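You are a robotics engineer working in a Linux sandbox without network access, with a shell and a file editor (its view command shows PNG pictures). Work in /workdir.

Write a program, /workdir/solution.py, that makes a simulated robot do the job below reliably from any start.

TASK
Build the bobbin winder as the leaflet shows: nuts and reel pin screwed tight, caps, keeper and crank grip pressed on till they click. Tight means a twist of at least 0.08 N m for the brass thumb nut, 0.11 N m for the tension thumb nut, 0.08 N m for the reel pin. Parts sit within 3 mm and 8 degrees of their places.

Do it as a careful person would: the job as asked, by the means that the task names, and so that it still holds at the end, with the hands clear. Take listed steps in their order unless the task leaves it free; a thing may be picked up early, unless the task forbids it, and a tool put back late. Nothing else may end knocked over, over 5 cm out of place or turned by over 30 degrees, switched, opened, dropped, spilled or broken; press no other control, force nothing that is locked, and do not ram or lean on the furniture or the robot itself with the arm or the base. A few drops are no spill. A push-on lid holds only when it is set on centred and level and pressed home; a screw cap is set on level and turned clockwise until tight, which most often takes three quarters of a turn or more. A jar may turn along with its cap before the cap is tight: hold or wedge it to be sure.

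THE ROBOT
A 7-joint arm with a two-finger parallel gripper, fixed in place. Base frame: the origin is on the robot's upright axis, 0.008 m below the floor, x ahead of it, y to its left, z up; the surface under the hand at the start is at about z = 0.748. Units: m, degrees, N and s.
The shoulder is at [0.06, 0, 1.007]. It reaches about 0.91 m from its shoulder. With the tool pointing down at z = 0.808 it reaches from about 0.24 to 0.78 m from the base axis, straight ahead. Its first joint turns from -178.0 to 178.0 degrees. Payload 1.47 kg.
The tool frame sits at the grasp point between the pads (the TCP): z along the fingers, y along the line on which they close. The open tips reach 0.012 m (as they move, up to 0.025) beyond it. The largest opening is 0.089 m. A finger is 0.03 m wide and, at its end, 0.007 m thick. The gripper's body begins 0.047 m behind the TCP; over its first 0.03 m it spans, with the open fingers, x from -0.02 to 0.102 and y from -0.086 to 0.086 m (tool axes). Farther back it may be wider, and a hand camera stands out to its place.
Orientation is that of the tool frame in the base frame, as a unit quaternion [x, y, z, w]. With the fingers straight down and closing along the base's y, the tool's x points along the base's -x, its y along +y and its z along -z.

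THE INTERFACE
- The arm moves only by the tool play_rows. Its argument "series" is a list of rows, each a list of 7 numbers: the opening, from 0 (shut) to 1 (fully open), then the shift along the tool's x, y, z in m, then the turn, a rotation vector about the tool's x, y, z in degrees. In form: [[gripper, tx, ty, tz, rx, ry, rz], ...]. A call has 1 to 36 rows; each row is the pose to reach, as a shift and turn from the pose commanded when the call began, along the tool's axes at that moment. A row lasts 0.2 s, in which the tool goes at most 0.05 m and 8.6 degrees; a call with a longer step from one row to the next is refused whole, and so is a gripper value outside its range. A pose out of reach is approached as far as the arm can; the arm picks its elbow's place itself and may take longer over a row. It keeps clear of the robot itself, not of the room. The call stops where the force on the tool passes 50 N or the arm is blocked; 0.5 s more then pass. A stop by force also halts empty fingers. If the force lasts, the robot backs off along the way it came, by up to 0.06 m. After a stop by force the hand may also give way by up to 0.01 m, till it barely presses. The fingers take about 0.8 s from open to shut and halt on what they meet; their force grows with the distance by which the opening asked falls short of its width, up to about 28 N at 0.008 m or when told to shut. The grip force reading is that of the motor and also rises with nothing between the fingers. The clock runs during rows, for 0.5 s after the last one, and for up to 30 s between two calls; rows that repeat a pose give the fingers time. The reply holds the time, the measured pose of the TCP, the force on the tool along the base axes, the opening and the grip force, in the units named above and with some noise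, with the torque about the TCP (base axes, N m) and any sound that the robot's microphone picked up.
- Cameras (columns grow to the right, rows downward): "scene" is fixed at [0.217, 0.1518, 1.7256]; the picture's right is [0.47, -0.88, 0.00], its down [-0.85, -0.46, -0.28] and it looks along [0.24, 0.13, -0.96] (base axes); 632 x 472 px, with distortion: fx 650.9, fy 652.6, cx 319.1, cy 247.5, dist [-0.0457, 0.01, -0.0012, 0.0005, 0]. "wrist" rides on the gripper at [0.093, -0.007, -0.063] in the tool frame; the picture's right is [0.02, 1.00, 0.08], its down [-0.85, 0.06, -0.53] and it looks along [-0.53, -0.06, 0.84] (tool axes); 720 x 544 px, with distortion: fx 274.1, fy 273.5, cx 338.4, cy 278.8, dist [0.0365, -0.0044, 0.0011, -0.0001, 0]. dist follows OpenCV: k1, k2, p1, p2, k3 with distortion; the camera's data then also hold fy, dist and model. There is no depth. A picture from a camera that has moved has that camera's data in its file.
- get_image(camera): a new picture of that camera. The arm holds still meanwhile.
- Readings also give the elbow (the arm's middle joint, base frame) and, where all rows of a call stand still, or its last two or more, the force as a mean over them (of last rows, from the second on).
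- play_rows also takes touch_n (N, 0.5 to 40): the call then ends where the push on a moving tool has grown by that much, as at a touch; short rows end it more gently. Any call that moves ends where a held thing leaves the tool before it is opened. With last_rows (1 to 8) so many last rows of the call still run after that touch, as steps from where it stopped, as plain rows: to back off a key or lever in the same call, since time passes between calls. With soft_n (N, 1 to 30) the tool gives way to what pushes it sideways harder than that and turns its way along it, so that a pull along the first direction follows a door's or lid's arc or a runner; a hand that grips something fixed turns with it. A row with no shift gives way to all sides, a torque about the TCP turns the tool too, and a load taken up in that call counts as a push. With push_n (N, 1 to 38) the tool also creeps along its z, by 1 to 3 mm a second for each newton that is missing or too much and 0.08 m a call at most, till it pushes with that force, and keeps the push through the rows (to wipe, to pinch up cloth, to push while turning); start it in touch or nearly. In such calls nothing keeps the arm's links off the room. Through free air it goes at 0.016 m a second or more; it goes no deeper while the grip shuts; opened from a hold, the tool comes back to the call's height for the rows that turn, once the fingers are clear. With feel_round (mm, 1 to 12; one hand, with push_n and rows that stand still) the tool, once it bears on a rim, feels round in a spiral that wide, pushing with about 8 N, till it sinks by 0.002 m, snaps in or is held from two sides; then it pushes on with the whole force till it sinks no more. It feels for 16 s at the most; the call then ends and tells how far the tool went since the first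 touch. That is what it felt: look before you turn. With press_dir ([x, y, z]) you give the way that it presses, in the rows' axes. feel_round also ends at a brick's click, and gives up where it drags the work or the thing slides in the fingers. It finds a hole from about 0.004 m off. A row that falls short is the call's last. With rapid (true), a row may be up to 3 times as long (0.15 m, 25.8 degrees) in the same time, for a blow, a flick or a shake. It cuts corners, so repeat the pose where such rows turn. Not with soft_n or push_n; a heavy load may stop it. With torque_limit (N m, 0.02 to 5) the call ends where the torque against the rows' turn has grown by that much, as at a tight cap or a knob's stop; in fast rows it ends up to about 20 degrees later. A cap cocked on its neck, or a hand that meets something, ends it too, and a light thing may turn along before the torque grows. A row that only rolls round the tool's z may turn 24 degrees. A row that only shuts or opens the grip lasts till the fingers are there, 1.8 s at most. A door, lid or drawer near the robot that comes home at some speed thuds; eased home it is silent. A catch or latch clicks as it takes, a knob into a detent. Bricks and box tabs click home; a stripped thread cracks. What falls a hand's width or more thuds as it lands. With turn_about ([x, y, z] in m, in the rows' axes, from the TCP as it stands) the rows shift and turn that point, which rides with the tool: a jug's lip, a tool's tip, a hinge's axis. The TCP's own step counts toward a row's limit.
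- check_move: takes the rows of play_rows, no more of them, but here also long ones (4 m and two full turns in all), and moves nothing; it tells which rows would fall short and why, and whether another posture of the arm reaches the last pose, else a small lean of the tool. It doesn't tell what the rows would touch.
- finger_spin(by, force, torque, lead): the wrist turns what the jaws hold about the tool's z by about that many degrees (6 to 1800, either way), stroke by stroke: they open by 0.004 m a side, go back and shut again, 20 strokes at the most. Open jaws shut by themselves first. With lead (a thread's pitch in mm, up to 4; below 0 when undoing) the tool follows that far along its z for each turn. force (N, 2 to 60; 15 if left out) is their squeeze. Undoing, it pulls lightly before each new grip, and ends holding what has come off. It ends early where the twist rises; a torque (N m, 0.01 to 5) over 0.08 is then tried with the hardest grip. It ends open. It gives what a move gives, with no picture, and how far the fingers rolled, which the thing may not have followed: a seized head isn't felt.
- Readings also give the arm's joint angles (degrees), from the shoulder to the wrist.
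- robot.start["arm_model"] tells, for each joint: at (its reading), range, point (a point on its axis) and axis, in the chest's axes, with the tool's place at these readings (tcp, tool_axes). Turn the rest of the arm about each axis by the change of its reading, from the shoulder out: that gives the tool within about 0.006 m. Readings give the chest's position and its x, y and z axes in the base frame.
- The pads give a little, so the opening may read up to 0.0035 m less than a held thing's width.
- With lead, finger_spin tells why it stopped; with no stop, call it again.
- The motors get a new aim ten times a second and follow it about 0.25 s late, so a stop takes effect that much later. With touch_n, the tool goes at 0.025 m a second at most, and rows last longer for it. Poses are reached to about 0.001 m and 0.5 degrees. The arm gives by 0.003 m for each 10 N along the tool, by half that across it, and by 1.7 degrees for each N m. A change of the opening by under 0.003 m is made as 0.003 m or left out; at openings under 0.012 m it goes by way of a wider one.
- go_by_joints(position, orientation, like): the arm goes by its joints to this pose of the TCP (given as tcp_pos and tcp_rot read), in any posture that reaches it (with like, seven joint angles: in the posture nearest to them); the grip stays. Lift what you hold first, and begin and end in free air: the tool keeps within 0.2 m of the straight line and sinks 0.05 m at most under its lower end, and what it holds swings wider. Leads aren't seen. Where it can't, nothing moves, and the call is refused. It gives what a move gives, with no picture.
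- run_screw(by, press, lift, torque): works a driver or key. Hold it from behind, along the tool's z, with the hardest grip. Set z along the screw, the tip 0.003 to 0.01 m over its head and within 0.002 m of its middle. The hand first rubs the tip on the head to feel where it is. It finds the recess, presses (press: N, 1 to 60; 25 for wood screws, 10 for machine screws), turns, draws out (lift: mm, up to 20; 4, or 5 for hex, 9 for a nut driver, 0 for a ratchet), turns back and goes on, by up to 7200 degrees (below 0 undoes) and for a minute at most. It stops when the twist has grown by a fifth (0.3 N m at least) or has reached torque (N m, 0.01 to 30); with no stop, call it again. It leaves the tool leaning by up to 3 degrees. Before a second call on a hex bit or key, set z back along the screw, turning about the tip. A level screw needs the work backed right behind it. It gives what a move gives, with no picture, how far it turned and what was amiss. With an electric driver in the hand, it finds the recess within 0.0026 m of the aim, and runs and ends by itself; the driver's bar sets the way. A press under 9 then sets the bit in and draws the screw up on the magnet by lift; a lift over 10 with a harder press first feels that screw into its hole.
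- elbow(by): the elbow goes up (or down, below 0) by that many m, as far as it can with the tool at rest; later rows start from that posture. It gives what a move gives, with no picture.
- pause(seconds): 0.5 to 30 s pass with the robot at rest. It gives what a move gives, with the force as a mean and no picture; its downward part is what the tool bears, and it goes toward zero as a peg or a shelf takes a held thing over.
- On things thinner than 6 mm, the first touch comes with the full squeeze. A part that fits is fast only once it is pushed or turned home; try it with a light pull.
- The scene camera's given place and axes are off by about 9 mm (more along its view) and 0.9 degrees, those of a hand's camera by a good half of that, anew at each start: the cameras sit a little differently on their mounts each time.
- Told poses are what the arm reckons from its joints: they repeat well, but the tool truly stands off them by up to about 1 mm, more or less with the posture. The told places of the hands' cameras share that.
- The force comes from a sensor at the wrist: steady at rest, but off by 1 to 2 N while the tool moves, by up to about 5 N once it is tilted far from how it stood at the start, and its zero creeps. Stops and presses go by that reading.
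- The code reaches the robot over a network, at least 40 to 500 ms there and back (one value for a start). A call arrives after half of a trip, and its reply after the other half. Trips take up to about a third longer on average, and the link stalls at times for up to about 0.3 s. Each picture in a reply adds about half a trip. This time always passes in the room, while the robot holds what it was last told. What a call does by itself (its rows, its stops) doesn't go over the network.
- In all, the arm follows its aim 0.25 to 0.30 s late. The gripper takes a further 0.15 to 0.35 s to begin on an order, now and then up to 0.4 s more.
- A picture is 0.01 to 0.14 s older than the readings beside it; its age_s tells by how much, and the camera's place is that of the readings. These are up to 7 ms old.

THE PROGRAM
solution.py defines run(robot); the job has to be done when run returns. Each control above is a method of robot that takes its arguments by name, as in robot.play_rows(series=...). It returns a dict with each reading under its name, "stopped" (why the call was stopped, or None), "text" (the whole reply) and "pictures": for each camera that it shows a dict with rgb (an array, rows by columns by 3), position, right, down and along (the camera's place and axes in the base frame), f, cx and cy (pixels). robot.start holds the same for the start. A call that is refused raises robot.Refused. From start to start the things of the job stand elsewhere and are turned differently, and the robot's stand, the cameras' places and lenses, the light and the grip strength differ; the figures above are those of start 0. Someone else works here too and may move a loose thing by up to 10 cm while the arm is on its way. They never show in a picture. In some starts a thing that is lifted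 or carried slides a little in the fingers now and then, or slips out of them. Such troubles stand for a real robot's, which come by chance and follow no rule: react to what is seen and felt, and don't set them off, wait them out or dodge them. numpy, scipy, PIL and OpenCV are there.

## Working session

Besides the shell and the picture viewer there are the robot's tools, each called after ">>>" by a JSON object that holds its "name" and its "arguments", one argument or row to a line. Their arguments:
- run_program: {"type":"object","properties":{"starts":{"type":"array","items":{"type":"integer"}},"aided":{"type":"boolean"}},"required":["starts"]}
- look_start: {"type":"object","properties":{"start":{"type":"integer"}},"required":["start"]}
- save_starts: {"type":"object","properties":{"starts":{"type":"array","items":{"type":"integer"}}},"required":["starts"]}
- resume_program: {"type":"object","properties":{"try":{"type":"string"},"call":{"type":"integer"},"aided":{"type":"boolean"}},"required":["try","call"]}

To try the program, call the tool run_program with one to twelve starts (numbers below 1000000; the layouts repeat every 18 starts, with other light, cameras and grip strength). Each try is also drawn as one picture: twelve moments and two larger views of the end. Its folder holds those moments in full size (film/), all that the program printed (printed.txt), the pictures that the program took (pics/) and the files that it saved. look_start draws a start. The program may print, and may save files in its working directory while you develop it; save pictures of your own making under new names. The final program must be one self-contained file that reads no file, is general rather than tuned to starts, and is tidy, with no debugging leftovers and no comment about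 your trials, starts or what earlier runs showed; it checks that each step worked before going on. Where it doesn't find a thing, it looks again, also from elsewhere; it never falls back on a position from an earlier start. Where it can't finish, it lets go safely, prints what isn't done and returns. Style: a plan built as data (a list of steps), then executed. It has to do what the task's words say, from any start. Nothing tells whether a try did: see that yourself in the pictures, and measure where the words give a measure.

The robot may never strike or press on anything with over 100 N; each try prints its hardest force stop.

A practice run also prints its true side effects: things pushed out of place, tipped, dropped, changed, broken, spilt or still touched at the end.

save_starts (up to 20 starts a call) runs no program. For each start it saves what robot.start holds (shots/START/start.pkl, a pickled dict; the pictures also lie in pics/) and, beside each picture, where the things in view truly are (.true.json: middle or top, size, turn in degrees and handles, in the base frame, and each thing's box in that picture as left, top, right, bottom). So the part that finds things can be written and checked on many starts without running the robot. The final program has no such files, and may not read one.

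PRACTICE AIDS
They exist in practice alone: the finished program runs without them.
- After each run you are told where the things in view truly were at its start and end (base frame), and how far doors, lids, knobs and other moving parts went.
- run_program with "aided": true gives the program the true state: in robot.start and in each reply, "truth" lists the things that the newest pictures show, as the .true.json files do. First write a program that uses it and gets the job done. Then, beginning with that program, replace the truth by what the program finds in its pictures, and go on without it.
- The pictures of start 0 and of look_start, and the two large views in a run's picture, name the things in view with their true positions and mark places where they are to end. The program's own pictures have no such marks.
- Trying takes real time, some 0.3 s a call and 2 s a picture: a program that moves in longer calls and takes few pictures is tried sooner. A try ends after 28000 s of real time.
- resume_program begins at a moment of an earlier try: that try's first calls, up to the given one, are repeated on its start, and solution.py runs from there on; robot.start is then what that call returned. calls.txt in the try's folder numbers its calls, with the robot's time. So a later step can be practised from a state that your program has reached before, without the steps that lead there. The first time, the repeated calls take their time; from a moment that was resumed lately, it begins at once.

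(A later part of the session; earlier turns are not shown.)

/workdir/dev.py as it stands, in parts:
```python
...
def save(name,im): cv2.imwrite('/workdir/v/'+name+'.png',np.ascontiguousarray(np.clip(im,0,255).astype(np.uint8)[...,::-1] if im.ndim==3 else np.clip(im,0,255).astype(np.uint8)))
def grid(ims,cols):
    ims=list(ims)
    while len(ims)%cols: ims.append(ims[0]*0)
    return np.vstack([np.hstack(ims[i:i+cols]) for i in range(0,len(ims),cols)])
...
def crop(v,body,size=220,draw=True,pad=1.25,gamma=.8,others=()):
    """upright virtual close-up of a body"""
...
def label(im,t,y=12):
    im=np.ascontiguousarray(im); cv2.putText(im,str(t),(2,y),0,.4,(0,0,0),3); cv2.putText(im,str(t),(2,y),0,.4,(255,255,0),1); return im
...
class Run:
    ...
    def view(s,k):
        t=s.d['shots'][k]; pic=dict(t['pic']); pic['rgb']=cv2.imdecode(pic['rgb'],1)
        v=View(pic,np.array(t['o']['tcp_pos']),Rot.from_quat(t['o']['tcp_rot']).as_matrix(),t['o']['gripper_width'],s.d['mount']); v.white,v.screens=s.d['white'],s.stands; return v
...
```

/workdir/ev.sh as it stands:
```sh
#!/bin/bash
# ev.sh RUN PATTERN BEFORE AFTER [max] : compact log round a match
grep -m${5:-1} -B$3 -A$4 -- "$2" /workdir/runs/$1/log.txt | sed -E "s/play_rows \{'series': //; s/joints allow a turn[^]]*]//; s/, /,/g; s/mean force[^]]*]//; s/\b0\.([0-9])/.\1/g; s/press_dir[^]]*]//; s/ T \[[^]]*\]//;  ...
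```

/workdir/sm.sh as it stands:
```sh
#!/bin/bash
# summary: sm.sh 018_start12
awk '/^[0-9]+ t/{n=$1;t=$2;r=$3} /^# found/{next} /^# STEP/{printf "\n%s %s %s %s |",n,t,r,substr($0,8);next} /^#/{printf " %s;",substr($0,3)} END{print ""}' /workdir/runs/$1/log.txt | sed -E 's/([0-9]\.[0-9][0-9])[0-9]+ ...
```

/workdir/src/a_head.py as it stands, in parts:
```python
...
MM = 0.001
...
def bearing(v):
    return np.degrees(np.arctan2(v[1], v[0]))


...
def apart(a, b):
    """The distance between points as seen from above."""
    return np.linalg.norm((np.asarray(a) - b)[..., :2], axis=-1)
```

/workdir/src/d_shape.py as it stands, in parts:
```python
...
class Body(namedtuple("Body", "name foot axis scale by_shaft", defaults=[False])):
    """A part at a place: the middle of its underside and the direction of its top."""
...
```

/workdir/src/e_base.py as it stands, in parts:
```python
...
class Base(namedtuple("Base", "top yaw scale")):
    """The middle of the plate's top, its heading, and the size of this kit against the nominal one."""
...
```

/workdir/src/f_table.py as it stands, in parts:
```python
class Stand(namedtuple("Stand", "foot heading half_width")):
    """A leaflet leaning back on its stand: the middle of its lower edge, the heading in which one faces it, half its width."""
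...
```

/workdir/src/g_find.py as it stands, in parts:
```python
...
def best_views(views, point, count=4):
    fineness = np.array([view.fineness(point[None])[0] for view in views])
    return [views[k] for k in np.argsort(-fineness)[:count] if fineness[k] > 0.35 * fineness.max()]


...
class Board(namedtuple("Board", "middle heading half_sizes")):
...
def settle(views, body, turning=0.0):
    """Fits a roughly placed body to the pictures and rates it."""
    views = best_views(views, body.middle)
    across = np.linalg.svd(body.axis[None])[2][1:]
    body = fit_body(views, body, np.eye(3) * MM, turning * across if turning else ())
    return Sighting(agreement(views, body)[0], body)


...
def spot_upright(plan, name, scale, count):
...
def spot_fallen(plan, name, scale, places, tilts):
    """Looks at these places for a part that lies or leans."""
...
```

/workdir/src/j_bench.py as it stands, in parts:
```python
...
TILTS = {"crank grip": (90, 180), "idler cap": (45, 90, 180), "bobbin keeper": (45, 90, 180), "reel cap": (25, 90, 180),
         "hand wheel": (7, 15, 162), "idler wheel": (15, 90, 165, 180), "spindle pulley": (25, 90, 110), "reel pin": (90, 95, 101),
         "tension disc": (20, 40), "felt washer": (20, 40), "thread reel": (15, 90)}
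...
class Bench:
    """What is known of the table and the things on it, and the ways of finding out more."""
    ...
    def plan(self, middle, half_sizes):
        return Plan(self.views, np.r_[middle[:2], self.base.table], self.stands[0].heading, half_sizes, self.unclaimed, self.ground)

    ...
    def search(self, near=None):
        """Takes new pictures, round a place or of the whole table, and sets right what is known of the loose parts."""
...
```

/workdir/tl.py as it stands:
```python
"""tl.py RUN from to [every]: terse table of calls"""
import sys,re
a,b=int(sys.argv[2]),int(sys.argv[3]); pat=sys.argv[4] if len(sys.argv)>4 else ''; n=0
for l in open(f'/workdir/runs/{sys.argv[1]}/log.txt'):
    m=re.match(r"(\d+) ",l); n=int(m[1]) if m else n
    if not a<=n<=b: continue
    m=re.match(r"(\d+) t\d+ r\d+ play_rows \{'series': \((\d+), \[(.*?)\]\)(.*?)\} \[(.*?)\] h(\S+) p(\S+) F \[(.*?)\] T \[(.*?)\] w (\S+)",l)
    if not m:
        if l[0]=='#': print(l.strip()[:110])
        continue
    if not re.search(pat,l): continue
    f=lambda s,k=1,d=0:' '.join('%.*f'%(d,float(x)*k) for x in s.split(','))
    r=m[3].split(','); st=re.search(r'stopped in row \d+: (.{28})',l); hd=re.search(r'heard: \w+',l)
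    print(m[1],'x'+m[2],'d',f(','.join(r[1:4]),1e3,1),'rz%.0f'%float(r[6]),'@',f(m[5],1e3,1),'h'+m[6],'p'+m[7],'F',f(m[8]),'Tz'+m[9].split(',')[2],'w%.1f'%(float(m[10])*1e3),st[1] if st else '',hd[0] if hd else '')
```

```bash
cd /workdir && cat dev.py | sed -n 1,200p | cut -c1-220; for r in 1803 1847 1854 911; do echo $r; grep -B1 -E "^# (take (bobbin keeper|idler cap)|DROPPED (bobbin k|idler c))" runs/025_start$r/log.txt | grep -E "PIC|DROP" | tr '\n' ';'; echo; done
```

```text
import glob,pickle,json,sys,time,os
for _f in sorted(glob.glob('/workdir/src/*.py')): exec(compile(open(_f).read(),_f,'exec'))
np.set_printoptions(precision=2,suppress=True,linewidth=200)
def load(run):
    d=pickle.load(open(run+'/shots.pkl','rb'))
    vs=[View(s['pic'],np.array(s['o']['tcp_pos']),Rot.from_quat(s['o']['tcp_rot']).as_matrix(),s['o']['gripper_width']) for s in d['shots'] if s['cam']=='wrist']
    return vs,d
def save(name,im): cv2.imwrite('/workdir/v/'+name+'.png',np.ascontiguousarray(np.clip(im,0,255).astype(np.uint8)[...,::-1] if im.ndim==3 else np.clip(im,0,255).astype(np.uint8)))
def grid(ims,cols):
    ims=list(ims)
    while len(ims)%cols: ims.append(ims[0]*0)
    return np.vstack([np.hstack(ims[i:i+cols]) for i in range(0,len(ims),cols)])
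def survey(i): return load(glob.glob(f'/workdir/runs/00[56]_start{i}')[0])
def cal(i):
    d=pickle.load(open(glob.glob(f'/workdir/runs/00[56]_start{i}')[0]+'/shots.pkl','rb')); b,m=pickle.load(open('/workdir/cal.pkl','rb'))[i]
    vs=[View(s['pic'],np.array(s['o']['tcp_pos']),Rot.from_quat(s['o']['tcp_rot']).as_matrix(),s['o']['gripper_width'],m) for s in d['shots']]
    return vs,d,Base(*b)
def crop(v,body,size=220,draw=True,pad=1.25,gamma=.8,others=()):
    """upright virtual close-up of a body"""
    m=body.middle; f=unit(m-v.eye); r=unit(np.cross(f,UP+1e-3*v.axes[:,1])); d=np.cross(f,r); h=np.hypot(body.radius,body.height/2)*pad+.002
    a=(np.arange(size)+.5)/size*2-1; P=m+h*(a[None,:,None]*r+a[:,None,None]*d)
    im=cv2.remap(v.rgb,v.project(P).astype(np.float32),None,cv2.INTER_CUBIC); im=(255*(im/255.)**gamma).astype(np.uint8)
    if draw:
        for b,col in zip([body,*others],[(0,255,0),(255,0,255),(0,255,255),(255,255,0)]*3):
            p,_=b.edges(v.eye); p=p[v.shows(v.project(p))]; q=p-v.eye; q=v.eye+q*((m-v.eye)@f/(q@f))[:,None]-m
            for x,y in zip(q@r,q@d): cv2.circle(im,(int((x/h+1)*size/2),int((y/h+1)*size/2)),1,col,-1)
    return im
def label(im,t,y=12):
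    im=np.ascontiguousarray(im); cv2.putText(im,str(t),(2,y),0,.4,(0,0,0),3); cv2.putText(im,str(t),(2,y),0,.4,(255,255,0),1); return im
def nearest(vs,p,n):
    return sorted([v for v in vs if v.shows(v.project(p[None]),25)[0]],key=lambda v:np.linalg.norm(v.eye-p))[:n]
def truth_bodies(d,b):
    out=[]
    for name,ts in d['truth'].items():
        if name not in SHAPES: continue
        for t in ts:
            c=np.array(t['centre']); c[2]+=b.table-d['truth']['winder base'][0]['foot_top_z'][0]
            if any(o.name==name and np.linalg.norm((o.middle-c)[:2])<.006 for o,_ in out): continue
            B=Body(name,c,UP,b.scale)
            B=B._replace(foot=c-UP*t['size'][2]/2) if name=='hand wheel' else B.posed(c)
            out.append((B,t))
    return out
def scene(i):
    vs,d,b=cal(i); vs=vs[1:18]; L=pickle.load(open('/workdir/leaf.pkl','rb')); lf=Stand(*L[i]); w=paper_colour(vs,lf)
    st=[lf]+find_neighbours(vs,lf)
    for v in vs: v.white,v.screens=w,st
    return vs,d,b,st
WANT=['spacer collar']*2+['tension disc']+list(OUTLINES)
def rundir(n,start=''): return sorted(glob.glob(f'/workdir/runs/{n:03d}_start{start}'+('*' if start=='' else '')))[0]
class Run:
    def __init__(s,n,start=''):
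        s.d=d=pickle.load(open(rundir(n,start)+'/shots.pkl','rb')); s.base=Base(*d['base']); s.stands=[Stand(*t) for t in d['stands']]
        s.loose=[Body(*t) for t in d['loose']]; s.fitted=[Body(*t) for t in d['fitted']]; s.n=len(d['shots'])
    def view(s,k):
        t=s.d['shots'][k]; pic=dict(t['pic']); pic['rgb']=cv2.imdecode(pic['rgb'],1)
        v=View(pic,np.array(t['o']['tcp_pos']),Rot.from_quat(t['o']['tcp_rot']).as_matrix(),t['o']['gripper_width'],s.d['mount']); v.white,v.screens=s.d['white'],s.stands; return v
    def views(s,a=0,b=None): return [s.view(k) for k in range(s.n)[a:b]]
Bench.on_table=lambda b,d,a:b.stands[0].place(d,a)
1803
# DROPPED bobbin keeper;
1847
# DROPPED bobbin keeper;
1854
# DROPPED idler cap;
911
# DROPPED idler cap;
```

```bash
cd /workdir && cat > t47.py <<'EOF'
"""t47.py name run start fromcall : truth track of a part + crops"""
from dev import *
ims=[]
for a in sys.argv[1:]:
    name,n,st,n0=a.split(':'); r=Run(int(n),st); S=r.d['shots']; groups=[]
    for k,s in enumerate(S):
        if s['n']<int(n0): continue
        for t in s['truth'] or []:
            if t['name']==name:
                g=next((g for g in groups[-3:] if np.linalg.norm(np.array(t['centre'])-g[0]['centre'])<.0025 and abs(t['tilt']-g[0]['tilt'])<10),None)
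                if g: g[1].append(k)
                else: groups.append((t,[k]))
    print(a); 
    for t,ks in groups[:int(os.environ.get('G',8))]:
        print('  ',S[ks[0]]['n'],S[ks[-1]]['n'],len(ks),t['centre'],t['tilt'],t['yaw'])
EOF
python3 t47.py "bobbin keeper:25:1803:379" "bobbin keeper:25:1847:524" "idler cap:25:1854:240" "idler cap:25:911:309"
```

```text
bobbin keeper:25:1803:379
bobbin keeper:25:1847:524
idler cap:25:1854:240
   241 245 2 [0.261, 0.319, 0.76] 0 96.0
   257 285 10 [0.371, 0.243, 0.755] 90 -122.0
   291 291 1 [0.454, 0.298, 0.815] 88 -119.0
   321 557 98 [0.456, 0.288, 0.788] 86 -79.0
   567 854 123 [0.459, 0.289, 0.788] 86 -74.0
idler cap:25:911:309
   310 314 2 [0.595, 0.146, 0.756] 0 -34.0
   325 337 6 [0.573, 0.149, 0.751] 90 -53.0
   347 358 6 [0.575, 0.151, 0.751] 86 -49.0
   370 385 7 [0.577, 0.155, 0.751] 86 -40.0
   391 391 1 [0.466, 0.249, 0.811] 89 -40.0
   419 421 2 [0.478, 0.239, 0.784] 140 -1.0
   452 775 70 [0.475, 0.234, 0.783] 167 9.0
   463 583 42 [0.477, 0.236, 0.783] 165 12.0
```

```bash
cd /workdir && python3 tl.py 025_start1854 289 302; python3 tl.py 025_start911 389 400; grep -n -B1 -A0 "^# inhand" runs/025_start1803/log.txt | tail -5 | cut -c1-50; grep -n -B1 -A0 "^# inhand" runs/025_start1847/log.txt | tail -11 | cut -c1-50 | grep PIC
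```

```text
289 x3 d -0.0 -0.0 -25.0 rz0 @ 371.2 244.0 801.4 h-199 p0 F 0 0 -0 Tz -0.01 w14.4  
290 x8 d 56.7 -80.2 -34.6 rz15 @ 450.6 300.1 835.6 h-214 p0 F 0 0 -0 Tz 0.0 w14.4  
# inhand [0 0]
292 x2 d 0.2 -1.4 7.6 rz-0 @ 452.1 301.0 828.5 h-214 p-0 F 0 0 0 Tz 0.01 w14.4  
293 x7 d -0.7 0.3 18.7 rz-0 @ 452.0 301.5 821.7 h-214 p0 F 0 0 0 Tz 0.0 w14.4 the force on the tool change 
# caught 8.565588254023526
294 x3 d 0.0 0.0 0.0 rz0 @ 455.1 298.4 812.5 h-214 p-0 F 0 0 1 Tz 0.0 w14.4 it sank and bears again, or  
295 x1 d 0.0 -0.0 -0.2 rz0 @ 455.3 298.4 812.5 h-214 p-0 F 0 0 1 Tz 0.0 w14.4  
296 x1 d -0.0 0.0 2.7 rz-0 @ 455.5 298.5 812.5 h-214 p-0 F 0 0 1 Tz 0.0 w14.4 the force on the tool change 
# left -0.34791404930029757
297 x1 d 0.0 -0.0 -1.5 rz0 @ 455.5 298.4 813.6 h-214 p-0 F 0 0 -0 Tz 0.0 w14.4  
298 x2 d 0.0 0.0 0.0 rz0 @ 455.5 298.5 813.6 h-214 p-0 F 0 0 -0 Tz 0.0 w21.3  
299 x3 d 0.1 -0.0 -26.9 rz0 @ 455.3 298.2 840.9 h-214 p-0 F 0 0 -0 Tz -0.01 w21.3  
300 x2 d 0.0 0.0 0.0 rz0 @ 455.3 298.3 840.8 h-214 p-0 F 0 0 -0 Tz -0.01 w0.0  
301 x4 d -5.1 -0.2 3.0 rz-4 @ 451.0 300.8 837.4 h-210 p-0 F -0 0 0 Tz 0.0 w0.0  
302 x7 d -0.1 -0.5 18.6 rz-0 @ 451.1 302.3 819.4 h-210 p-0 F 0 0 2 Tz 0.01 w0.0  
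389 x3 d 8.6 0.2 -23.5 rz0 @ 579.8 151.6 798.3 h-220 p-20 F -0 1 0 Tz -0.03 w12.4  
390 x11 d -124.4 -0.9 -84.5 rz1 @ 468.7 247.3 835.8 h-221 p-20 F 0 1 0 Tz -0.05 w12.4  
# inhand [0 0]
392 x3 d -2.3 1.2 9.1 rz0 @ 469.6 245.0 825.7 h-221 p-20 F 0 1 1 Tz -0.03 w12.4  
393 x6 d -7.1 0.1 15.9 rz-0 @ 468.4 245.5 819.4 h-221 p-20 F -0 0 1 Tz -0.02 w12.4 the force on the tool change 
# caught 7.792825257521223
394 x3 d 0.0 0.0 0.0 rz0 @ 474.8 237.6 810.7 h-221 p-20 F 0 0 1 Tz -0.03 w12.4 it sank and bears again, or  
395 x1 d 0.1 -0.0 -0.3 rz0 @ 474.9 237.7 810.7 h-221 p-20 F 0 1 1 Tz -0.03 w12.4  
396 x1 d -0.8 0.0 2.2 rz0 @ 475.0 237.8 810.6 h-221 p-20 F -1 -0 4 Tz -0.02 w12.4  
# left -0.8348309907781704
397 x1 d 0.5 -0.0 -1.4 rz0 @ 475.1 237.8 810.6 h-221 p-20 F -0 0 3 Tz -0.02 w12.4  
398 x2 d 0.0 0.0 0.0 rz0 @ 475.1 238.0 809.6 h-221 p-20 F 0 1 1 Tz -0.02 w21.6  
399 x3 d 9.0 -0.0 -24.3 rz0 @ 474.8 237.6 835.6 h-221 p-20 F -0 0 1 Tz -0.01 w21.6  
400 x2 d 0.0 0.0 0.0 rz0 @ 474.8 237.3 836.0 h-221 p-20 F 0 1 0 Tz -0.03 w0.0  
550-438 PIC 91
551:# inhand [0 0]
--
614-493 PIC 99
615:# inhand [0 0]
673-561 PIC 104
717-598 PIC 110
761-635 PIC 116
834-698 PIC 126
```

```bash
cd /workdir && cat > t48.py <<'EOF'
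"""t48.py name:run:start:x,y,z:n0:n1 -> upright vs fallen scores at a place"""
from dev import *
ims=[]
for a in sys.argv[1:]:
    name,n,st,c,n0,n1=a.split(':'); r=Run(int(n),st); S=r.d['shots']; c=np.array(eval(c))*MM
    w=[w for w in r.d['states'] if w['n']<=int(n1)][-1]
    b=Bench(None); b.base,b.stands=Base(*w['base']),[Stand(*x) for x in w['stands']]; b.boards=[Board(*x) for x in w['boards']]; b.built=w['built']; b.loose=[Body(*t) for t in w['loose'] if t[0]!=name]
    b.views=[r.view(k) for k,x in enumerate(S) if int(n0)<=x['n']<=int(n1)]; plan=b.plan(c,(.05,.05))
    U=[s for s in spot_upright(plan,name,b.base.scale,3) if apart(s.body.middle,c)<.012]
    t=time.time(); F=spot_fallen(plan,name,b.base.scale,[np.r_[(U[0].body.middle if U else c)[:2],b.base.table]],TILTS.get(name,(20,45,90)))
    f=lambda G:[(round(float(s),2),np.round((B.middle-c)*1e3).tolist(),round(B.tilt),round(bearing(B.axis))) for s,B in sorted(G,key=lambda s:-s.score)[:2]]
    print(a,len(b.views),'%.0fs'%(time.time()-t),'UP',f(U),'FALL',f(F))
    B=max(U+F,key=lambda s:s.score).body
    ims+=[label(crop(v,B,200,i%2,1.5),name+st) for i,v in enumerate(best_views(b.views,c,4))]
save('a',grid(ims,4))
EOF
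python3 t48.py "idler cap:25:1854:371,243,755:250:266" "idler cap:25:1854:371,243,755:272:284" "idler cap:25:911:573,149,751:320:340" "idler cap:25:911:577,155,751:365:384"; grep -E "^(25[0-9]|26[0-9]|27[0-9]|28[0-9]) PIC" runs/025_start1854/log.txt | tr '\n' ' '; python3 tl.py 025_start911 315 391 zzz
```

```text
idler cap:25:1854:371,243,755:250:266 4 0s UP [(0.45, [-0.0, 0.0, -1.0], 0, 0)] FALL [(0.64, [0.0, -0.0, 0.0], 88, 147), (0.64, [1.0, -1.0, -0.0], 96, -34)]
idler cap:25:1854:371,243,755:272:284 4 0s UP [(0.46, [-0.0, -0.0, -1.0], 0, 0)] FALL [(0.65, [0.0, -0.0, 0.0], 88, 147), (0.64, [1.0, -1.0, 0.0], 93, -34)]
idler cap:25:911:573,149,751:320:340 6 0s UP [(0.42, [1.0, -0.0, -0.0], 0, 0)] FALL [(0.65, [0.0, -0.0, -1.0], 88, -141), (0.57, [1.0, -0.0, 0.0], 91, 38)]
idler cap:25:911:577,155,751:365:384 6 0s UP [(0.47, [0.0, -0.0, -0.0], 0, 0)] FALL [(0.74, [0.0, -1.0, -1.0], 85, -129), (0.73, [0.0, -1.0, -1.0], 85, -131)]
257 PIC 47 259 PIC 48 261 PIC 49 263 PIC 50 267 PIC 51 275 PIC 52 277 PIC 53 279 PIC 54 281 PIC 55 285 PIC 56 # DROPPED idler cap
# TROUBLE the held thing left the tool
# take idler cap 0 [] hold [-14.26   0.    27.27] [-220.  -20.]
# seen 0.31 [-0.27  0.16]
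# inhand [0 0]
```

View /workdir/v/a.png

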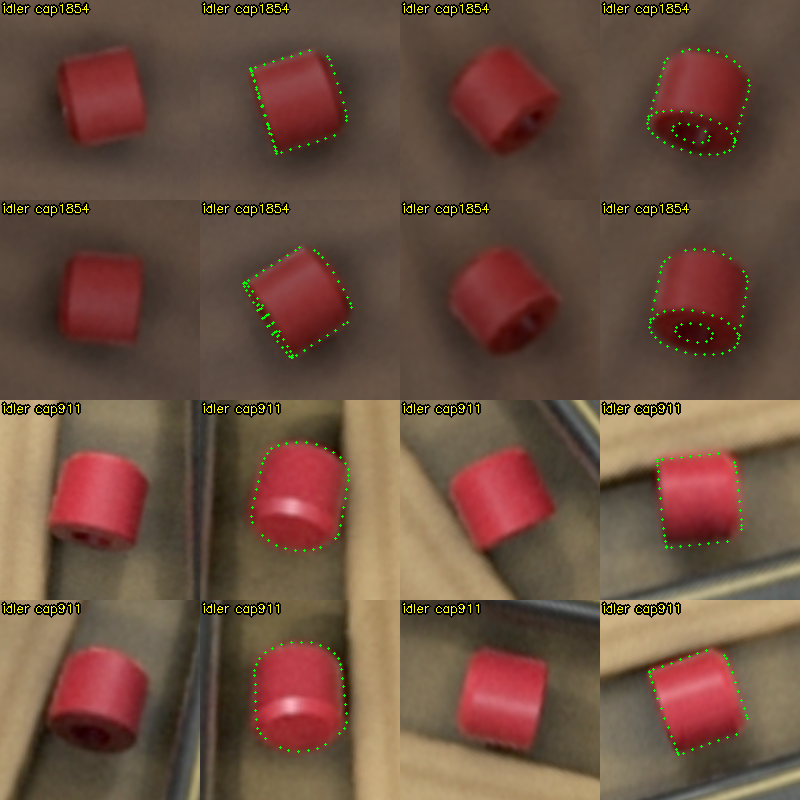

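```bash
cd /workdir && cat > t49.py <<'EOF'
"""first surveys: upright vs fallen score for every found part"""
from dev import *
for run in sys.argv[1:]:
    n,st=run.split('/')[-1].split('_start')
    try: r=Run(int(n),st); w=r.d['states'][0]
    except Exception as e: continue
    S=r.d['shots']
    b=Bench(None); b.base,b.stands=Base(*w['base']),[Stand(*x) for x in w['stands']]; b.boards=[Board(*x) for x in w['boards']]
    b.views=[r.view(k) for k,x in enumerate(S) if 16<=x['n']<=w['n']][:14]; out=[]
    for B in [Body(*t) for t in w['loose'] if t[0]!='pin holder']:
        c,name=B.middle,B.name; plan=b.plan(c,(.05,.05)); u=settle(b.views,B).score
        F=[s for s in spot_fallen(plan,name,b.base.scale,[np.r_[c[:2],b.base.table]],TILTS.get(name,(20,45,90))) if s.body.radius*np.radians(min(s.body.tilt,180-s.body.tilt))>1.2*MM]
        f=max(F,key=lambda s:s.score,default=None)
        if f and B.tilt==0 and f.score>.85*u: out.append('%s %.2f/%.2f@%d'%(name,u,f.score,f.body.tilt))
    print(run[5:],out,flush=True)
EOF
(python3 t49.py runs/025_start* runs/023_start* > /tmp/a.txt 2>&1 &  python3 t49.py runs/024_start* runs/021_start* > /tmp/b.txt 2>&1; wait); cat /tmp/a.txt /tmp/b.txt | cut -c1-200
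```

```text
025_start110 ['spacer collar 0.62/0.61@11', 'spacer collar 0.59/0.57@10', 'brass thumb nut 0.62/0.56@8', 'idler cap 0.33/0.30@89', 'reel cap 0.67/0.65@15']
025_start1803 ['spacer collar 0.48/0.47@16', 'spacer collar 0.52/0.48@17', 'hand wheel 0.73/0.73@2', 'brass thumb nut 0.52/0.61@8']
025_start1833 ['spacer collar 0.49/0.47@13', 'hand wheel 0.79/0.69@2', 'brass thumb nut 0.61/0.57@9']
025_start1845 ['spacer collar 0.68/0.65@15', 'hand wheel 0.71/0.63@2', 'idler wheel 0.62/0.58@4', 'idler cap 0.45/0.42@88', 'reel cap 0.77/0.71@13']
025_start1847 ['brass thumb nut 0.64/0.60@8', 'reel cap 0.71/0.65@14']
025_start1854 ['spacer collar 0.64/0.62@10', 'spacer collar 0.60/0.59@11', 'brass thumb nut 0.83/0.88@14', 'tension spring 0.46/0.42@12', 'reel cap 0.75/0.72@9']
025_start1891 ['spacer collar 0.58/0.56@10', 'spacer collar 0.55/0.56@9', 'reel cap 0.75/0.72@10']
025_start911 ['spacer collar 0.43/0.44@10', 'brass thumb nut 0.68/0.66@9', 'bobbin 0.63/0.54@13', 'tension spring 0.49/0.43@11', 'reel cap 0.68/0.62@14']
025_start924 ['hand wheel 0.73/0.71@2', 'tension spring 0.47/0.45@11', 'reel cap 0.66/0.67@10']
025_start975 ['spacer collar 0.59/0.57@14', 'spacer collar 0.44/0.51@9', 'hand wheel 0.78/0.75@3', 'brass thumb nut 0.54/0.47@13', 'bobbin keeper 0.45/0.43@33', 'tension spring 0.57/0.58@15', 'tension
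023_start72 ['spacer collar 0.61/0.60@10', 'spacer collar 0.58/0.61@13', 'spacer collar 0.57/0.57@11', 'brass thumb nut 0.82/0.79@12', 'tension spring 0.46/0.42@15', 'reel cap 0.63/0.55@20']
023_start73 ['spacer collar 0.62/0.59@9', 'spacer collar 0.53/0.55@12', 'spacer collar 0.42/0.42@10', 'tension spring 0.36/0.34@16', 'reel cap 0.64/0.55@16']
023_start74 ['spacer collar 0.60/0.55@12', 'hand wheel 0.74/0.69@3', 'brass thumb nut 0.69/0.60@9', 'idler cap 0.42/0.37@89', 'tension spring 0.46/0.44@12', 'reel cap 0.68/0.65@16']
023_start78 ['spacer collar 0.59/0.61@18', 'spacer collar 0.57/0.57@9', 'hand wheel 0.73/0.72@2', 'brass thumb nut 0.66/0.65@7', 'bobbin 0.67/0.57@7', 'tension spring 0.42/0.42@12', 'tension thumb nut
023_start81 ['spacer collar 0.57/0.55@11', 'spacer collar 0.50/0.52@11', 'idler wheel 0.49/0.45@6', 'brass thumb nut 0.36/0.33@9', 'idler cap 0.38/0.37@89', 'tension thumb nut 0.62/0.53@14', 'reel cap
023_start83 ['spacer collar 0.49/0.47@14']
023_start85 ['spacer collar 0.89/0.81@15', 'spacer collar 0.48/0.60@19', 'hand wheel 0.72/0.69@2', 'brass thumb nut 0.53/0.50@9', 'reel cap 0.65/0.63@15']
023_start86 ['spacer collar 0.54/0.52@10', 'hand wheel 0.82/0.79@2', 'brass thumb nut 0.62/0.57@9']
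023_start87 ['spacer collar 0.55/0.52@11', 'spacer collar 0.54/0.53@12', 'spacer collar 0.53/0.53@10', 'brass thumb nut 0.68/0.59@10', 'bobbin 0.72/0.63@11', 'reel cap 0.80/0.82@17']
023_start905 ['spacer collar 0.69/0.67@13', 'brass thumb nut 0.62/0.57@9', 'bobbin 0.76/0.65@19', 'tension spring 0.35/0.33@16', 'reel cap 0.82/0.71@15']
024_start103 ['spacer collar 0.84/0.85@15', 'spacer collar 0.60/0.58@13', 'spacer collar 0.55/0.61@17', 'hand wheel 0.74/0.73@2', 'brass thumb nut 0.58/0.50@9', 'reel cap 0.69/0.66@11']
024_start1035 ['spacer collar 0.64/0.62@11', 'brass thumb nut 0.51/0.50@8', 'tension thumb nut 0.61/0.54@8', 'reel cap 0.70/0.65@21']
024_start1052 ['hand wheel 0.78/0.70@2', 'brass thumb nut 0.45/0.42@8', 'tension spring 0.43/0.37@19', 'reel cap 0.74/0.64@18']
024_start90 ['spacer collar 0.60/0.62@9', 'spacer collar 0.56/0.52@16', 'spacer collar 0.47/0.45@11', 'hand wheel 0.66/0.64@2', 'brass thumb nut 0.82/0.89@15', 'tension spring 0.44/0.42@14']
024_start91 ['brass thumb nut 0.69/0.60@9', 'reel cap 0.75/0.65@13']
024_start911 ['idler wheel 0.72/0.62@5', 'brass thumb nut 0.69/0.68@8', 'reel cap 0.68/0.62@15']
024_start922 ['spacer collar 0.52/0.51@13', 'spacer collar 0.58/0.62@10', 'spacer collar 0.41/0.43@10', 'idler cap 0.20/0.19@88', 'bobbin 0.61/0.53@12', 'tension thumb nut 0.51/0.48@13', 'reel cap 0.5
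024_start924 ['spacer collar 0.53/0.49@15', 'hand wheel 0.74/0.63@2', 'brass thumb nut 0.42/0.39@8', 'tension spring 0.49/0.43@12', 'reel cap 0.66/0.65@12']
024_start933 ['spacer collar 0.46/0.47@11', 'spacer collar 0.61/0.58@12', 'spacer collar 0.59/0.57@10', 'idler wheel 0.71/0.70@160', 'tension spring 0.49/0.44@12']
024_start975 ['spacer collar 0.59/0.59@11', 'spacer collar 0.45/0.50@10', 'hand wheel 0.79/0.77@2', 'idler wheel 0.64/0.56@4', 'brass thumb nut 0.55/0.48@9', 'bobbin 0.67/0.57@8', 'bobbin keeper 0.46/
021_start54 ['spacer collar 0.61/0.59@13', 'spacer collar 0.61/0.56@11', 'hand wheel 0.68/0.64@2', 'brass thumb nut 0.68/0.70@18', 'tension spring 0.48/0.42@14', 'reel cap 0.69/0.65@13']
021_start56 ['spacer collar 0.60/0.58@11', 'spacer collar 0.58/0.55@12', 'brass thumb nut 0.45/0.42@8', 'tension thumb nut 0.51/0.44@17', 'reel cap 0.68/0.62@18']
021_start58 ['spacer collar 0.32/0.36@14', 'spacer collar 0.57/0.58@15', 'spacer collar 0.42/0.44@11', 'idler cap 0.15/0.13@88', 'bobbin 0.52/0.46@12', 'reel cap 0.64/0.60@16']
021_start61 ['spacer collar 0.58/0.54@9', 'brass thumb nut 0.49/0.46@8', 'tension spring 0.50/0.43@14']
021_start62 ['brass thumb nut 0.40/0.37@9']
021_start64 ['spacer collar 0.55/0.54@10', 'spacer collar 0.37/0.42@11', 'spacer collar 0.54/0.57@12', 'brass thumb nut 0.61/0.55@14', 'reel cap 0.71/0.68@13']
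021_start67 ['spacer collar 0.92/0.87@11', 'spacer collar 0.52/0.56@20', 'brass thumb nut 0.61/0.56@8', 'tension thumb nut 0.69/0.64@13']
021_start70 ['spacer collar 0.43/0.42@14', 'idler wheel 0.78/0.71@158', 'brass thumb nut 0.70/0.60@13']
```

```bash
cd /workdir && cat > t50.py <<'EOF'
"""lateral travel between bring and 'left' for all insertions"""
import glob,re,numpy as np,collections
D=collections.defaultdict(list)
for f in sorted(glob.glob('runs/02[1-5]_start*/log.txt')):
    p0=None; want=False
    for l in open(f):
        if l.startswith('# STEP'): part=l[7:].strip(); p0=None
        if l.startswith('# inhand'): want=True; c=0
        m=re.search(r"\} \[(.*?)\] h",l)
        if m:
            p=np.array(eval(m[1]))
            if want: p0,want=p,False
        if l.startswith('# caught'): c+=1
        if l.startswith('# left') and p0 is not None:
            D[part].append((round(np.hypot(*(p-p0)[:2])*1e3,1),c,f.split('/')[1][1:].replace('_start',':'))); p0=None
for k,v in D.items(): print(k,len(v),'caught %d'%sum(x[1]>0 for x in v),' '.join('%.1f/%d/%s'%x for x in sorted(v)[::-1][:7]))
EOF
python3 t50.py; for r in 1845 1891 975; do ./sm.sh 025_start$r | tail -$([ $r = 1891 ] && echo 4 || echo 1) | cut -c1-900; echo; done; ./sm.sh 025_start1833 | grep "reel pin |" | cut -c1-900
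```

```text
spacer collar 121 caught 45 5.1/1/23:83 4.1/1/21:56 2.3/1/25:1845 2.3/0/25:924 2.0/1/24:922 2.0/1/23:85 1.8/1/25:1847
spindle pulley 39 caught 2 1.7/0/23:905 1.5/0/25:911 1.4/0/25:1891 1.4/0/21:56 1.1/1/24:975 1.1/0/25:1847 1.0/0/23:72
hand wheel 39 caught 32 2.5/1/24:911 1.4/1/23:81 1.3/1/23:86 1.3/1/23:85 1.3/1/21:54 1.2/1/25:911 1.1/2/25:1833
idler wheel 39 caught 19 3.4/1/25:1833 1.9/1/25:1845 1.8/1/23:87 1.7/3/21:67 1.1/2/21:70 1.1/1/24:933 1.1/1/23:83
brass thumb nut 38 caught 0 1.5/0/25:1833 1.3/0/24:975 1.2/0/24:933 1.2/0/23:86 1.2/0/21:61 0.9/0/24:911 0.9/0/24:90
idler cap 39 caught 15 9.0/1/25:911 7.2/1/24:911 4.2/1/25:1854 2.7/1/25:110 2.5/1/25:1891 2.3/1/24:91 2.1/1/24:1052
crank grip 35 caught 6 11.9/1/24:1052 3.4/1/21:62 2.3/1/21:67 2.0/1/22:77 1.9/0/24:91 1.8/0/25:975 1.7/0/24:924
bobbin 34 caught 8 2.0/1/25:975 1.7/1/25:1891 1.7/1/24:103 1.7/1/22:77 1.4/0/23:905 1.3/1/25:1833 1.1/0/25:1845
bobbin keeper 35 caught 6 17.7/3/25:1847 17.7/2/25:1803 17.6/2/25:1803 9.7/3/25:1847 3.8/1/23:78 2.9/1/25:1891 1.5/0/21:61
tension disc 60 caught 56 4.2/2/25:1891 3.3/3/24:933 2.6/2/24:90 2.6/1/25:1891 2.4/1/24:1052 2.3/1/24:911 1.9/1/24:1052
tension spring 29 caught 6 3.1/1/25:1891 2.7/1/25:1891 1.9/1/22:77 1.8/0/24:90 1.8/0/23:85 1.7/1/21:64 1.7/0/21:61
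tension thumb nut 28 caught 0 1.8/0/23:86 1.4/0/24:911 1.3/0/25:110 1.3/0/24:90 1.1/0/25:1833 1.1/0/24:91 1.1/0/23:74
reel pin 24 caught 0 1.3/0/23:83 1.2/0/23:81 1.0/0/22:77 0.9/0/22:89 0.9/0/21:64 0.8/0/24:933 0.8/0/24:103
felt washer 23 caught 10 1.6/1/24:1052 1.6/1/23:78 1.6/0/25:110 1.6/0/23:85 1.3/1/24:91 1.2/0/23:81 1.0/1/24:90
thread reel 22 caught 5 1.6/1/24:1052 1.5/1/24:933 1.3/1/24:90 1.3/1/24:1035 1.3/1/21:70 1.3/0/24:103 0.9/0/23:81
reel cap 22 caught 8 2.7/1/21:61 2.1/1/23:83 1.6/1/24:1052 1.4/1/23:78 1.2/1/21:58 1.1/1/25:1833 1.0/1/24:91
584 t1251 r1516 tension disc | take [0. 0. 23.93] [-260. 0.]; seen .52 [-.36 .57]; DROPPED tension disc; TROUBLE the held thing left the tool; take [0. 0. 25.66] [-230. 0.]; seen .45 [-.41 .31]; TROUBLE the fingers did not close on the tension disc; take [0. 0. 25.66] [-200. 0.]; seen .57 [-.09 -.34]; TROUBLE the fingers did not close on the tension disc; take [0. 0. 25.66] [-170. 0.]; seen .54 [-.27 .06]; TROUBLE the fingers did not close on the tension disc; take [0. 0. 25.66] [-140. 0.]; seen .59 [.03 -.15]; TROUBLE the fingers did not close on the tension disc; take [0. 0. 25.66] [-110. 0.]; seen .62 [-.09 .16]; TROUBLE the fingers did not close on the tension disc; take [-9. 0. 25.66] [50. 0.]; seen .42 [0. -.05]; TROUBLE the fingers did not close on the tension disc; take [12. 0. 25.66] [-140. 0.]; seen .54 [.04 .09]; TROUBLE the fingers did not close on the tension disc; take [-12

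506 t964 r1232 tension disc | take [0. 0. 23.77] [-160. 0.]; seen .53 [-1.44 -.7]; TROUBLE the base is no longer where it was; take [0. 0. 25.67] [-40. 0.]; seen .51 [.34 .05]; inhand [0 0]; caught 26.71; left -.32; onpost .78 1.5;
553 t1035 r1333 tension disc | take [0. 0. 23.77] [-170. 0.]; seen .52 [-1.27 .03]; inhand [0 0]; caught 23.53; caught 15.53; left .10; onpost .47 7.0;
575 t1073 r1429 tension spring | take [0. 0. 27.09] [-220. 0.]; seen .60 [-.4 -.45]; DROPPED tension spring; TROUBLE the held thing left the tool; take [-16.07 0. 21.12] [-143. 0.]; seen .22 [-.33 -.48]; take [0. 0. 27.09] [-240. 0.]; seen .68 [-.28 -.08]; inhand [0 0]; caught 20.91; left .01; onpost .06 .0; onpost .08 -1.0; TROUBLE the tension spring is not seen on its seat; onpost .07 -1.0; take [-15.93 -0. 25.77] [54. 10.]; seen .00 [-1.85 -1.45]; TROUBLE the tension spring is no longer where it was; onpost .09 -.5; take [-15.91 0. 24.52] [-139. 10.]; seen .04 [.62 .23]; take [0. 0. 27.09] [-130. 0.]; seen .73 [-.64 -.84]; inhand [0 0]; caught 20.91; left -.85; onpost .09 .5; onpost .22 1.0;
780 t1456 r1835 tension thumb nut | take [0. 0. 27.1] [-70. 0.]; seen .56 [-.14 .15]; inhand [0 0]; left 7.56; pull 25 3.6 4.63; TROUBLE the tension thumb nut was lost while it was turned; onpost .06 1.5; TROUBLE the tension thumb nut was not found; onpost .05 .5; TROUBLE the tension thumb nut was not found; onpost .05 .0; TROUBLE the tension thumb nut was not found; onpost .05 -1.0; TROUBLE the tension thumb nut was not found; onpost .05 -.5; TROUBLE the tension thumb nut was not found; onpost .06 .5; TROUBLE the tension thumb nut was not found; onpost .05 .5; TROUBLE the tension thumb nut was not found; onpost .06 -1.0; TROUBLE the tension thumb nut was not found; onpost .06 .5; TROUBLE the tension thumb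 nut was not found;

774 t1648 r2160 reel pin | take [-11.37 0. 35.34] [-240. -10.]; seen .37 [-.32 -.84]; DROPPED reel pin; TROUBLE the held thing left the tool; TROUBLE the arm stopped short (held up or out of reach); TROUBLE the arm stopped short (held up or out of reach); TROUBLE the arm stopped short (held up or out of reach); TROUBLE the arm stopped short (held up or out of reach); TROUBLE the arm stopped short (held up or out of reach); TROUBLE the arm stopped short (held up or out of reach); TROUBLE the arm stopped short (held up or out of reach); take [-64.52 0. 27.05] [-33. 0.]; seen .47 [.43 -.3]; take [0. 0. 35.55] [-90. 0.]; seen .61 [.04 -.28]; inhand [0 0]; caught 21.12; caught 15.57; caught 14.69; TROUBLE the reel pin did not go onto its post; take [-52.25 -0. 16.26] [-100. 0.]; seen .62 [.26 -.41]; take [-73.58 -0. 20.] [-125. 0.]; seen .49 [-.79 -1.12]; TROUBLE the arm stopped short (stoppe

801 t1582 r2331 reel pin | take [-9. 0. 35.07] [90. 0.]; seen .38 [-.62 -.06]; DROPPED reel pin; TROUBLE the held thing left the tool; take [-56.41 0. 29.98] [-110. 10.]; seen .60 [-.45 -.9]; TROUBLE the reel pin slipped from the fingers; take [-56.38 0. 28.82] [-110. 10.]; seen .60 [-.08 .13]; take [0. 0. 35.07] [90. 0.]; seen .36 [.12 -.49]; inhand [0 0]; left 5.62; pull 25 4.7 5.01; tight .17 7; total 1827.29; onpost .67 -.5;
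```

```bash
cd /workdir; ./ev.sh 025_start1845 "did not close on the tension disc" 8 0 2; echo; ./ev.sh 025_start975 "TROUBLE the arm stopped short (held" 4 0 3; cat src/e_base.py
```

```text
610 t1297 7} [.396,.1838,.7885] h-230 p0 F [-.6,-1.0,-.5] w .0325 .0 
# take tension disc 0 [] hold [ 0. 0. 25.66] [-230. 0.]
611 PIC 106
# seen .45 [-.41 .31]
612 t1299 2,touch_n: 5} [.3948,.1841,.78] h-230 p0 F [-.3,-1.1,-.9] w .0325 .0 
613 t1300 3,touch_n: 5} [.3951,.1834,.771] h-230 p-0 F [-.2,-.8,-.8] w .0325 .0 
614 t1302 2} [.395,.1834,.7717] h-230 p-0 F [-.5,-.9,1.6] w .0 21.6 
615 t1304 2} [.3951,.1834,.7714] h-230 p-0 F [-.4,-.7,1.8] w .0329 .0 
# TROUBLE the fingers did not close on the tension disc
--
628 t1328 9} [.3991,.1875,.7889] h-200 p0 F [-.4,-.6,-.5] w .0329 .2 
# take tension disc 0 [] hold [ 0. 0. 25.66] [-200. 0.]
629 PIC 111
# seen .57 [-.09 -.34]
630 t1330 2,touch_n: 5} [.3992,.1878,.78] h-200 p-0 F [-.5,-.8,-.4] w .0329 .0 
631 t1332 3,touch_n: 5} [.4001,.1869,.7703] h-200 p-0 F [.0,-.2,-.5] w .0329 .0 
632 t1333 2} [.4003,.1868,.7717] h-200 p-0 F [-.5,-.5,.3] w .0 22.8 stopped in row 2: the held thing left the tool; 
633 t1335 2} [.4003,.1868,.7721] h-200 p-0 F [-.2,-.6,.5] w .0329 .1 
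# TROUBLE the fingers did not close on the tension disc

# DROPPED reel pin
# TROUBLE the held thing left the tool
787 t1671 6} [.6926,.089,.8087] h-220 p-10 F [-1.0,.2,5.3] w .006 27.3 
788 t1672 1} [.6935,.0896,.8085] h-220 p-10 F [-3.4,.5,12.8] w .006 26.7 
# TROUBLE the arm stopped short (held up or out of reach)
789 t1674 4} [.6938,.089,.8084] h-220 p-11 F [-4.1,.0,19.5] w .006 26.8 
# TROUBLE the arm stopped short (held up or out of reach)
790 t1675 4} [.6939,.0882,.8068] h-220 p-11 F [-.7,-.8,23.2] w .006 26.7 
# TROUBLE the arm stopped short (held up or out of reach)


# The winder's base, in mm at the kit's nominal size: x along the plate, z up from the plate's top.
PLATE = np.array([110.0, 42.0, 14.3])
GOLD_LINE = (106.0, 37.55)
POSTS = {"wheel post": (-70.15, 0.1, 0), "idler post": (-19.15, 0.1, 0), "spindle post": (8.65, 0.1, 0),
         "tension post": (48.0, -17.9, 0), "reel boss": (86.05, 16.05, 0)}
CRANK_THROW = 23.1
BARE_PLATE = [(48, 22, 0), (88, -22, 0)]


class Base(namedtuple("Base", "top yaw scale")):
    """The middle of the plate's top, its heading, and the size of this kit against the nominal one."""

    def place(self, local):
        return self.top + self.scale * MM * np.asarray(local, float) @ turn(UP, self.yaw).T

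    @property
    def table(self):
        return self.top[2] - PLATE[2] * MM * self.scale

    def beyond(self, points):
        """How far points lie outside the plate, as seen from above."""
        return (np.abs((points - self.top) @ turn(UP, self.yaw)) - PLATE * MM * self.scale)[..., :2].max(-1)

    def post(self, name):
        return Body(name, self.place(POSTS[name]), UP, self.scale)

    def gold_line(self):
        a, b = GOLD_LINE
        long = [(x, side * b, 0, 1, 0, 0) for side in (-1, 1) for x in np.linspace(5 - a, a - 5, 50)]
        short = [(side * a, y, 0, 0, 1, 0) for side in (-1, 1) for y in np.linspace(5 - b, b - 5, 24)]
        line = np.array(long + short, float)
        return self.place(line[:, :3]), line[:, 3:] @ turn(UP, self.yaw).T


def trace_gold_line(view, base, reach):
    """Which points of the plate's gold line are found within reach pixels, where, and the directions across it."""
    points, tangents = base.gold_line()
    pixels, normals = view.across(points, tangents)
    offsets = np.arange(-reach - 3, reach + 3.01, 0.5)
    colours = view.sample(pixels[:, None] + normals[:, None] * offsets[:, None])
    warm = colours @ [0.5, 0.5, -0.5]
    sides = np.maximum(np.roll(warm, 6, 1), np.roll(warm, -6, 1))
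    ridge = -4 * ndimage.gaussian_filter1d(warm, 2, axis=1, order=2) * (warm > sides)
    shift, strength = peaks_along(ridge[:, 6:-6], offsets[6:-6])
    shown = view.sees(points, 5)
    return ndimage.binary_opening(shown & (strength > 2.5), np.ones(3)), pixels + normals * shift[:, None], normals, shown


def fit_base(views, base, free, reaches=(10, 4, 2), mount=None, traces=None):
    """Fits the free ones of x, y, yaw, z, scale and the mount's error to the gold line.

    Gives the base, the mount's error, and for each view how many points of the line agree."""
    state = np.r_[base.top[:2], base.yaw, base.top[2], base.scale, np.zeros(6) if mount is None else mount]
    steps = np.array([MM, MM, 0.5, MM, 0.01, MM, MM, MM, 0.005, 0.005, 0.005])[:free]

    def misses(change, traces):
        x = state + np.r_[change * steps, np.zeros(11 - free)]
        points = Base(x[[0, 1, 3]], x[2], x[4]).gold_line()[0]
        for view in views if free > 5 else ():
            view.correct(x[5:])
        return [((view.project(points) - at) * normals).sum(1)[found]
                for view, (found, at, normals, _) in zip(views, traces)]

    agreeing, inertia = np.zeros(len(views)), 0.02 if free > 3 else 0.5
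    for reach in reaches:
        traces = traces or [trace_gold_line(view, base, reach) for view in views]
        change = least_squares(lambda c: np.concatenate(misses(c, traces) + [inertia * c]), np.zeros(free),
                               loss="cauchy", f_scale=reach / 6, max_nfev=15).x
        agreeing = np.array([(np.abs(miss) < 1.0).sum() for miss in misses(change, traces)])
        state[:free] += change * steps
        base, traces = Base(state[[0, 1, 3]], state[2], state[4]), None
    return base, state[5:], agreeing


def spot_base(view, middle, half_sizes, yaws, scales):
    """Searches a picture for the dark plate with its gold line, at the height of middle; None if it isn't there."""
    chart = Chart(middle, 0.0, half_sizes, 1.25 * MM)
    colours, shown = view.from_above(chart.points)
    warm = (colours @ [0.5, 0.5, -0.5]).astype(np.float32)
    ridge = cv2.morphologyEx(warm, cv2.MORPH_TOPHAT, np.ones((5, 5))) / (cv2.blur(warm, (7, 7)) + 10)
    ridge = cv2.dilate(np.clip(ridge, 0, 0.4) * shown, np.ones((3, 3)))[::3, ::3]
    grey = cv2.blur(colours, (5, 5))[::3, ::3]
    dull = (np.clip(1.5 - np.ptp(grey, axis=2) / 16, 0, 1) * (grey.max(2) < 130) * shown[::3, ::3]).astype(np.float32)
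    offsets = np.moveaxis(np.indices((71, 71)) - 35.0, 0, -1) * 3.75
    found = []
    for yaw, scale in itertools.product(yaws, scales):
        outside = (np.abs(offsets @ turn(UP, yaw)[:2, :2]) - scale * np.array(GOLD_LINE)).max(-1)
        line, face = np.clip(1 - np.abs(outside) / 4, 0, 1), 1.0 * (outside < -7)
        score = cv2.filter2D(ridge, -1, line / line.sum() - face / face.sum(), borderType=cv2.BORDER_CONSTANT)
        score += 0.1 * cv2.filter2D(dull, -1, face / face.sum(), borderType=cv2.BORDER_CONSTANT)
        best = np.unravel_index(score.argmax(), score.shape)
        found.append((score.max(), Base(chart.point(3 * np.array(best)), float(yaw), scale)))
    for _, base in sorted(found, key=lambda f: -f[0])[:3]:
        base, _, agreeing = fit_base([view], base, 4, (8, 4, 2))
        if agreeing[0] > 95:
            return base
    return None


def calibrate(views, base):
    """Finds the base and the camera mount's error from views of the base taken with the hand turned many ways."""
    sightings = [(view, spot_base(view, base.top, (0.17, 0.17), base.yaw + np.array([-2.5, 0, 2.5]),
                                  np.arange(0.82, 1.2, 0.04))) for view in views]
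    sightings = [(view, seen) for view, seen in sightings if seen]
    if len(sightings) < 3:
        return base, np.zeros(6), np.zeros(len(views))
    traces = [trace_gold_line(view, seen, 3) for view, seen in sightings]
    base, mount, _ = fit_base([view for view, _ in sightings], base, 11, (30, 4), traces=traces)
    for view in views:
        view.correct(mount)
    return fit_base(views, base, 11, (6, 2), mount)
```

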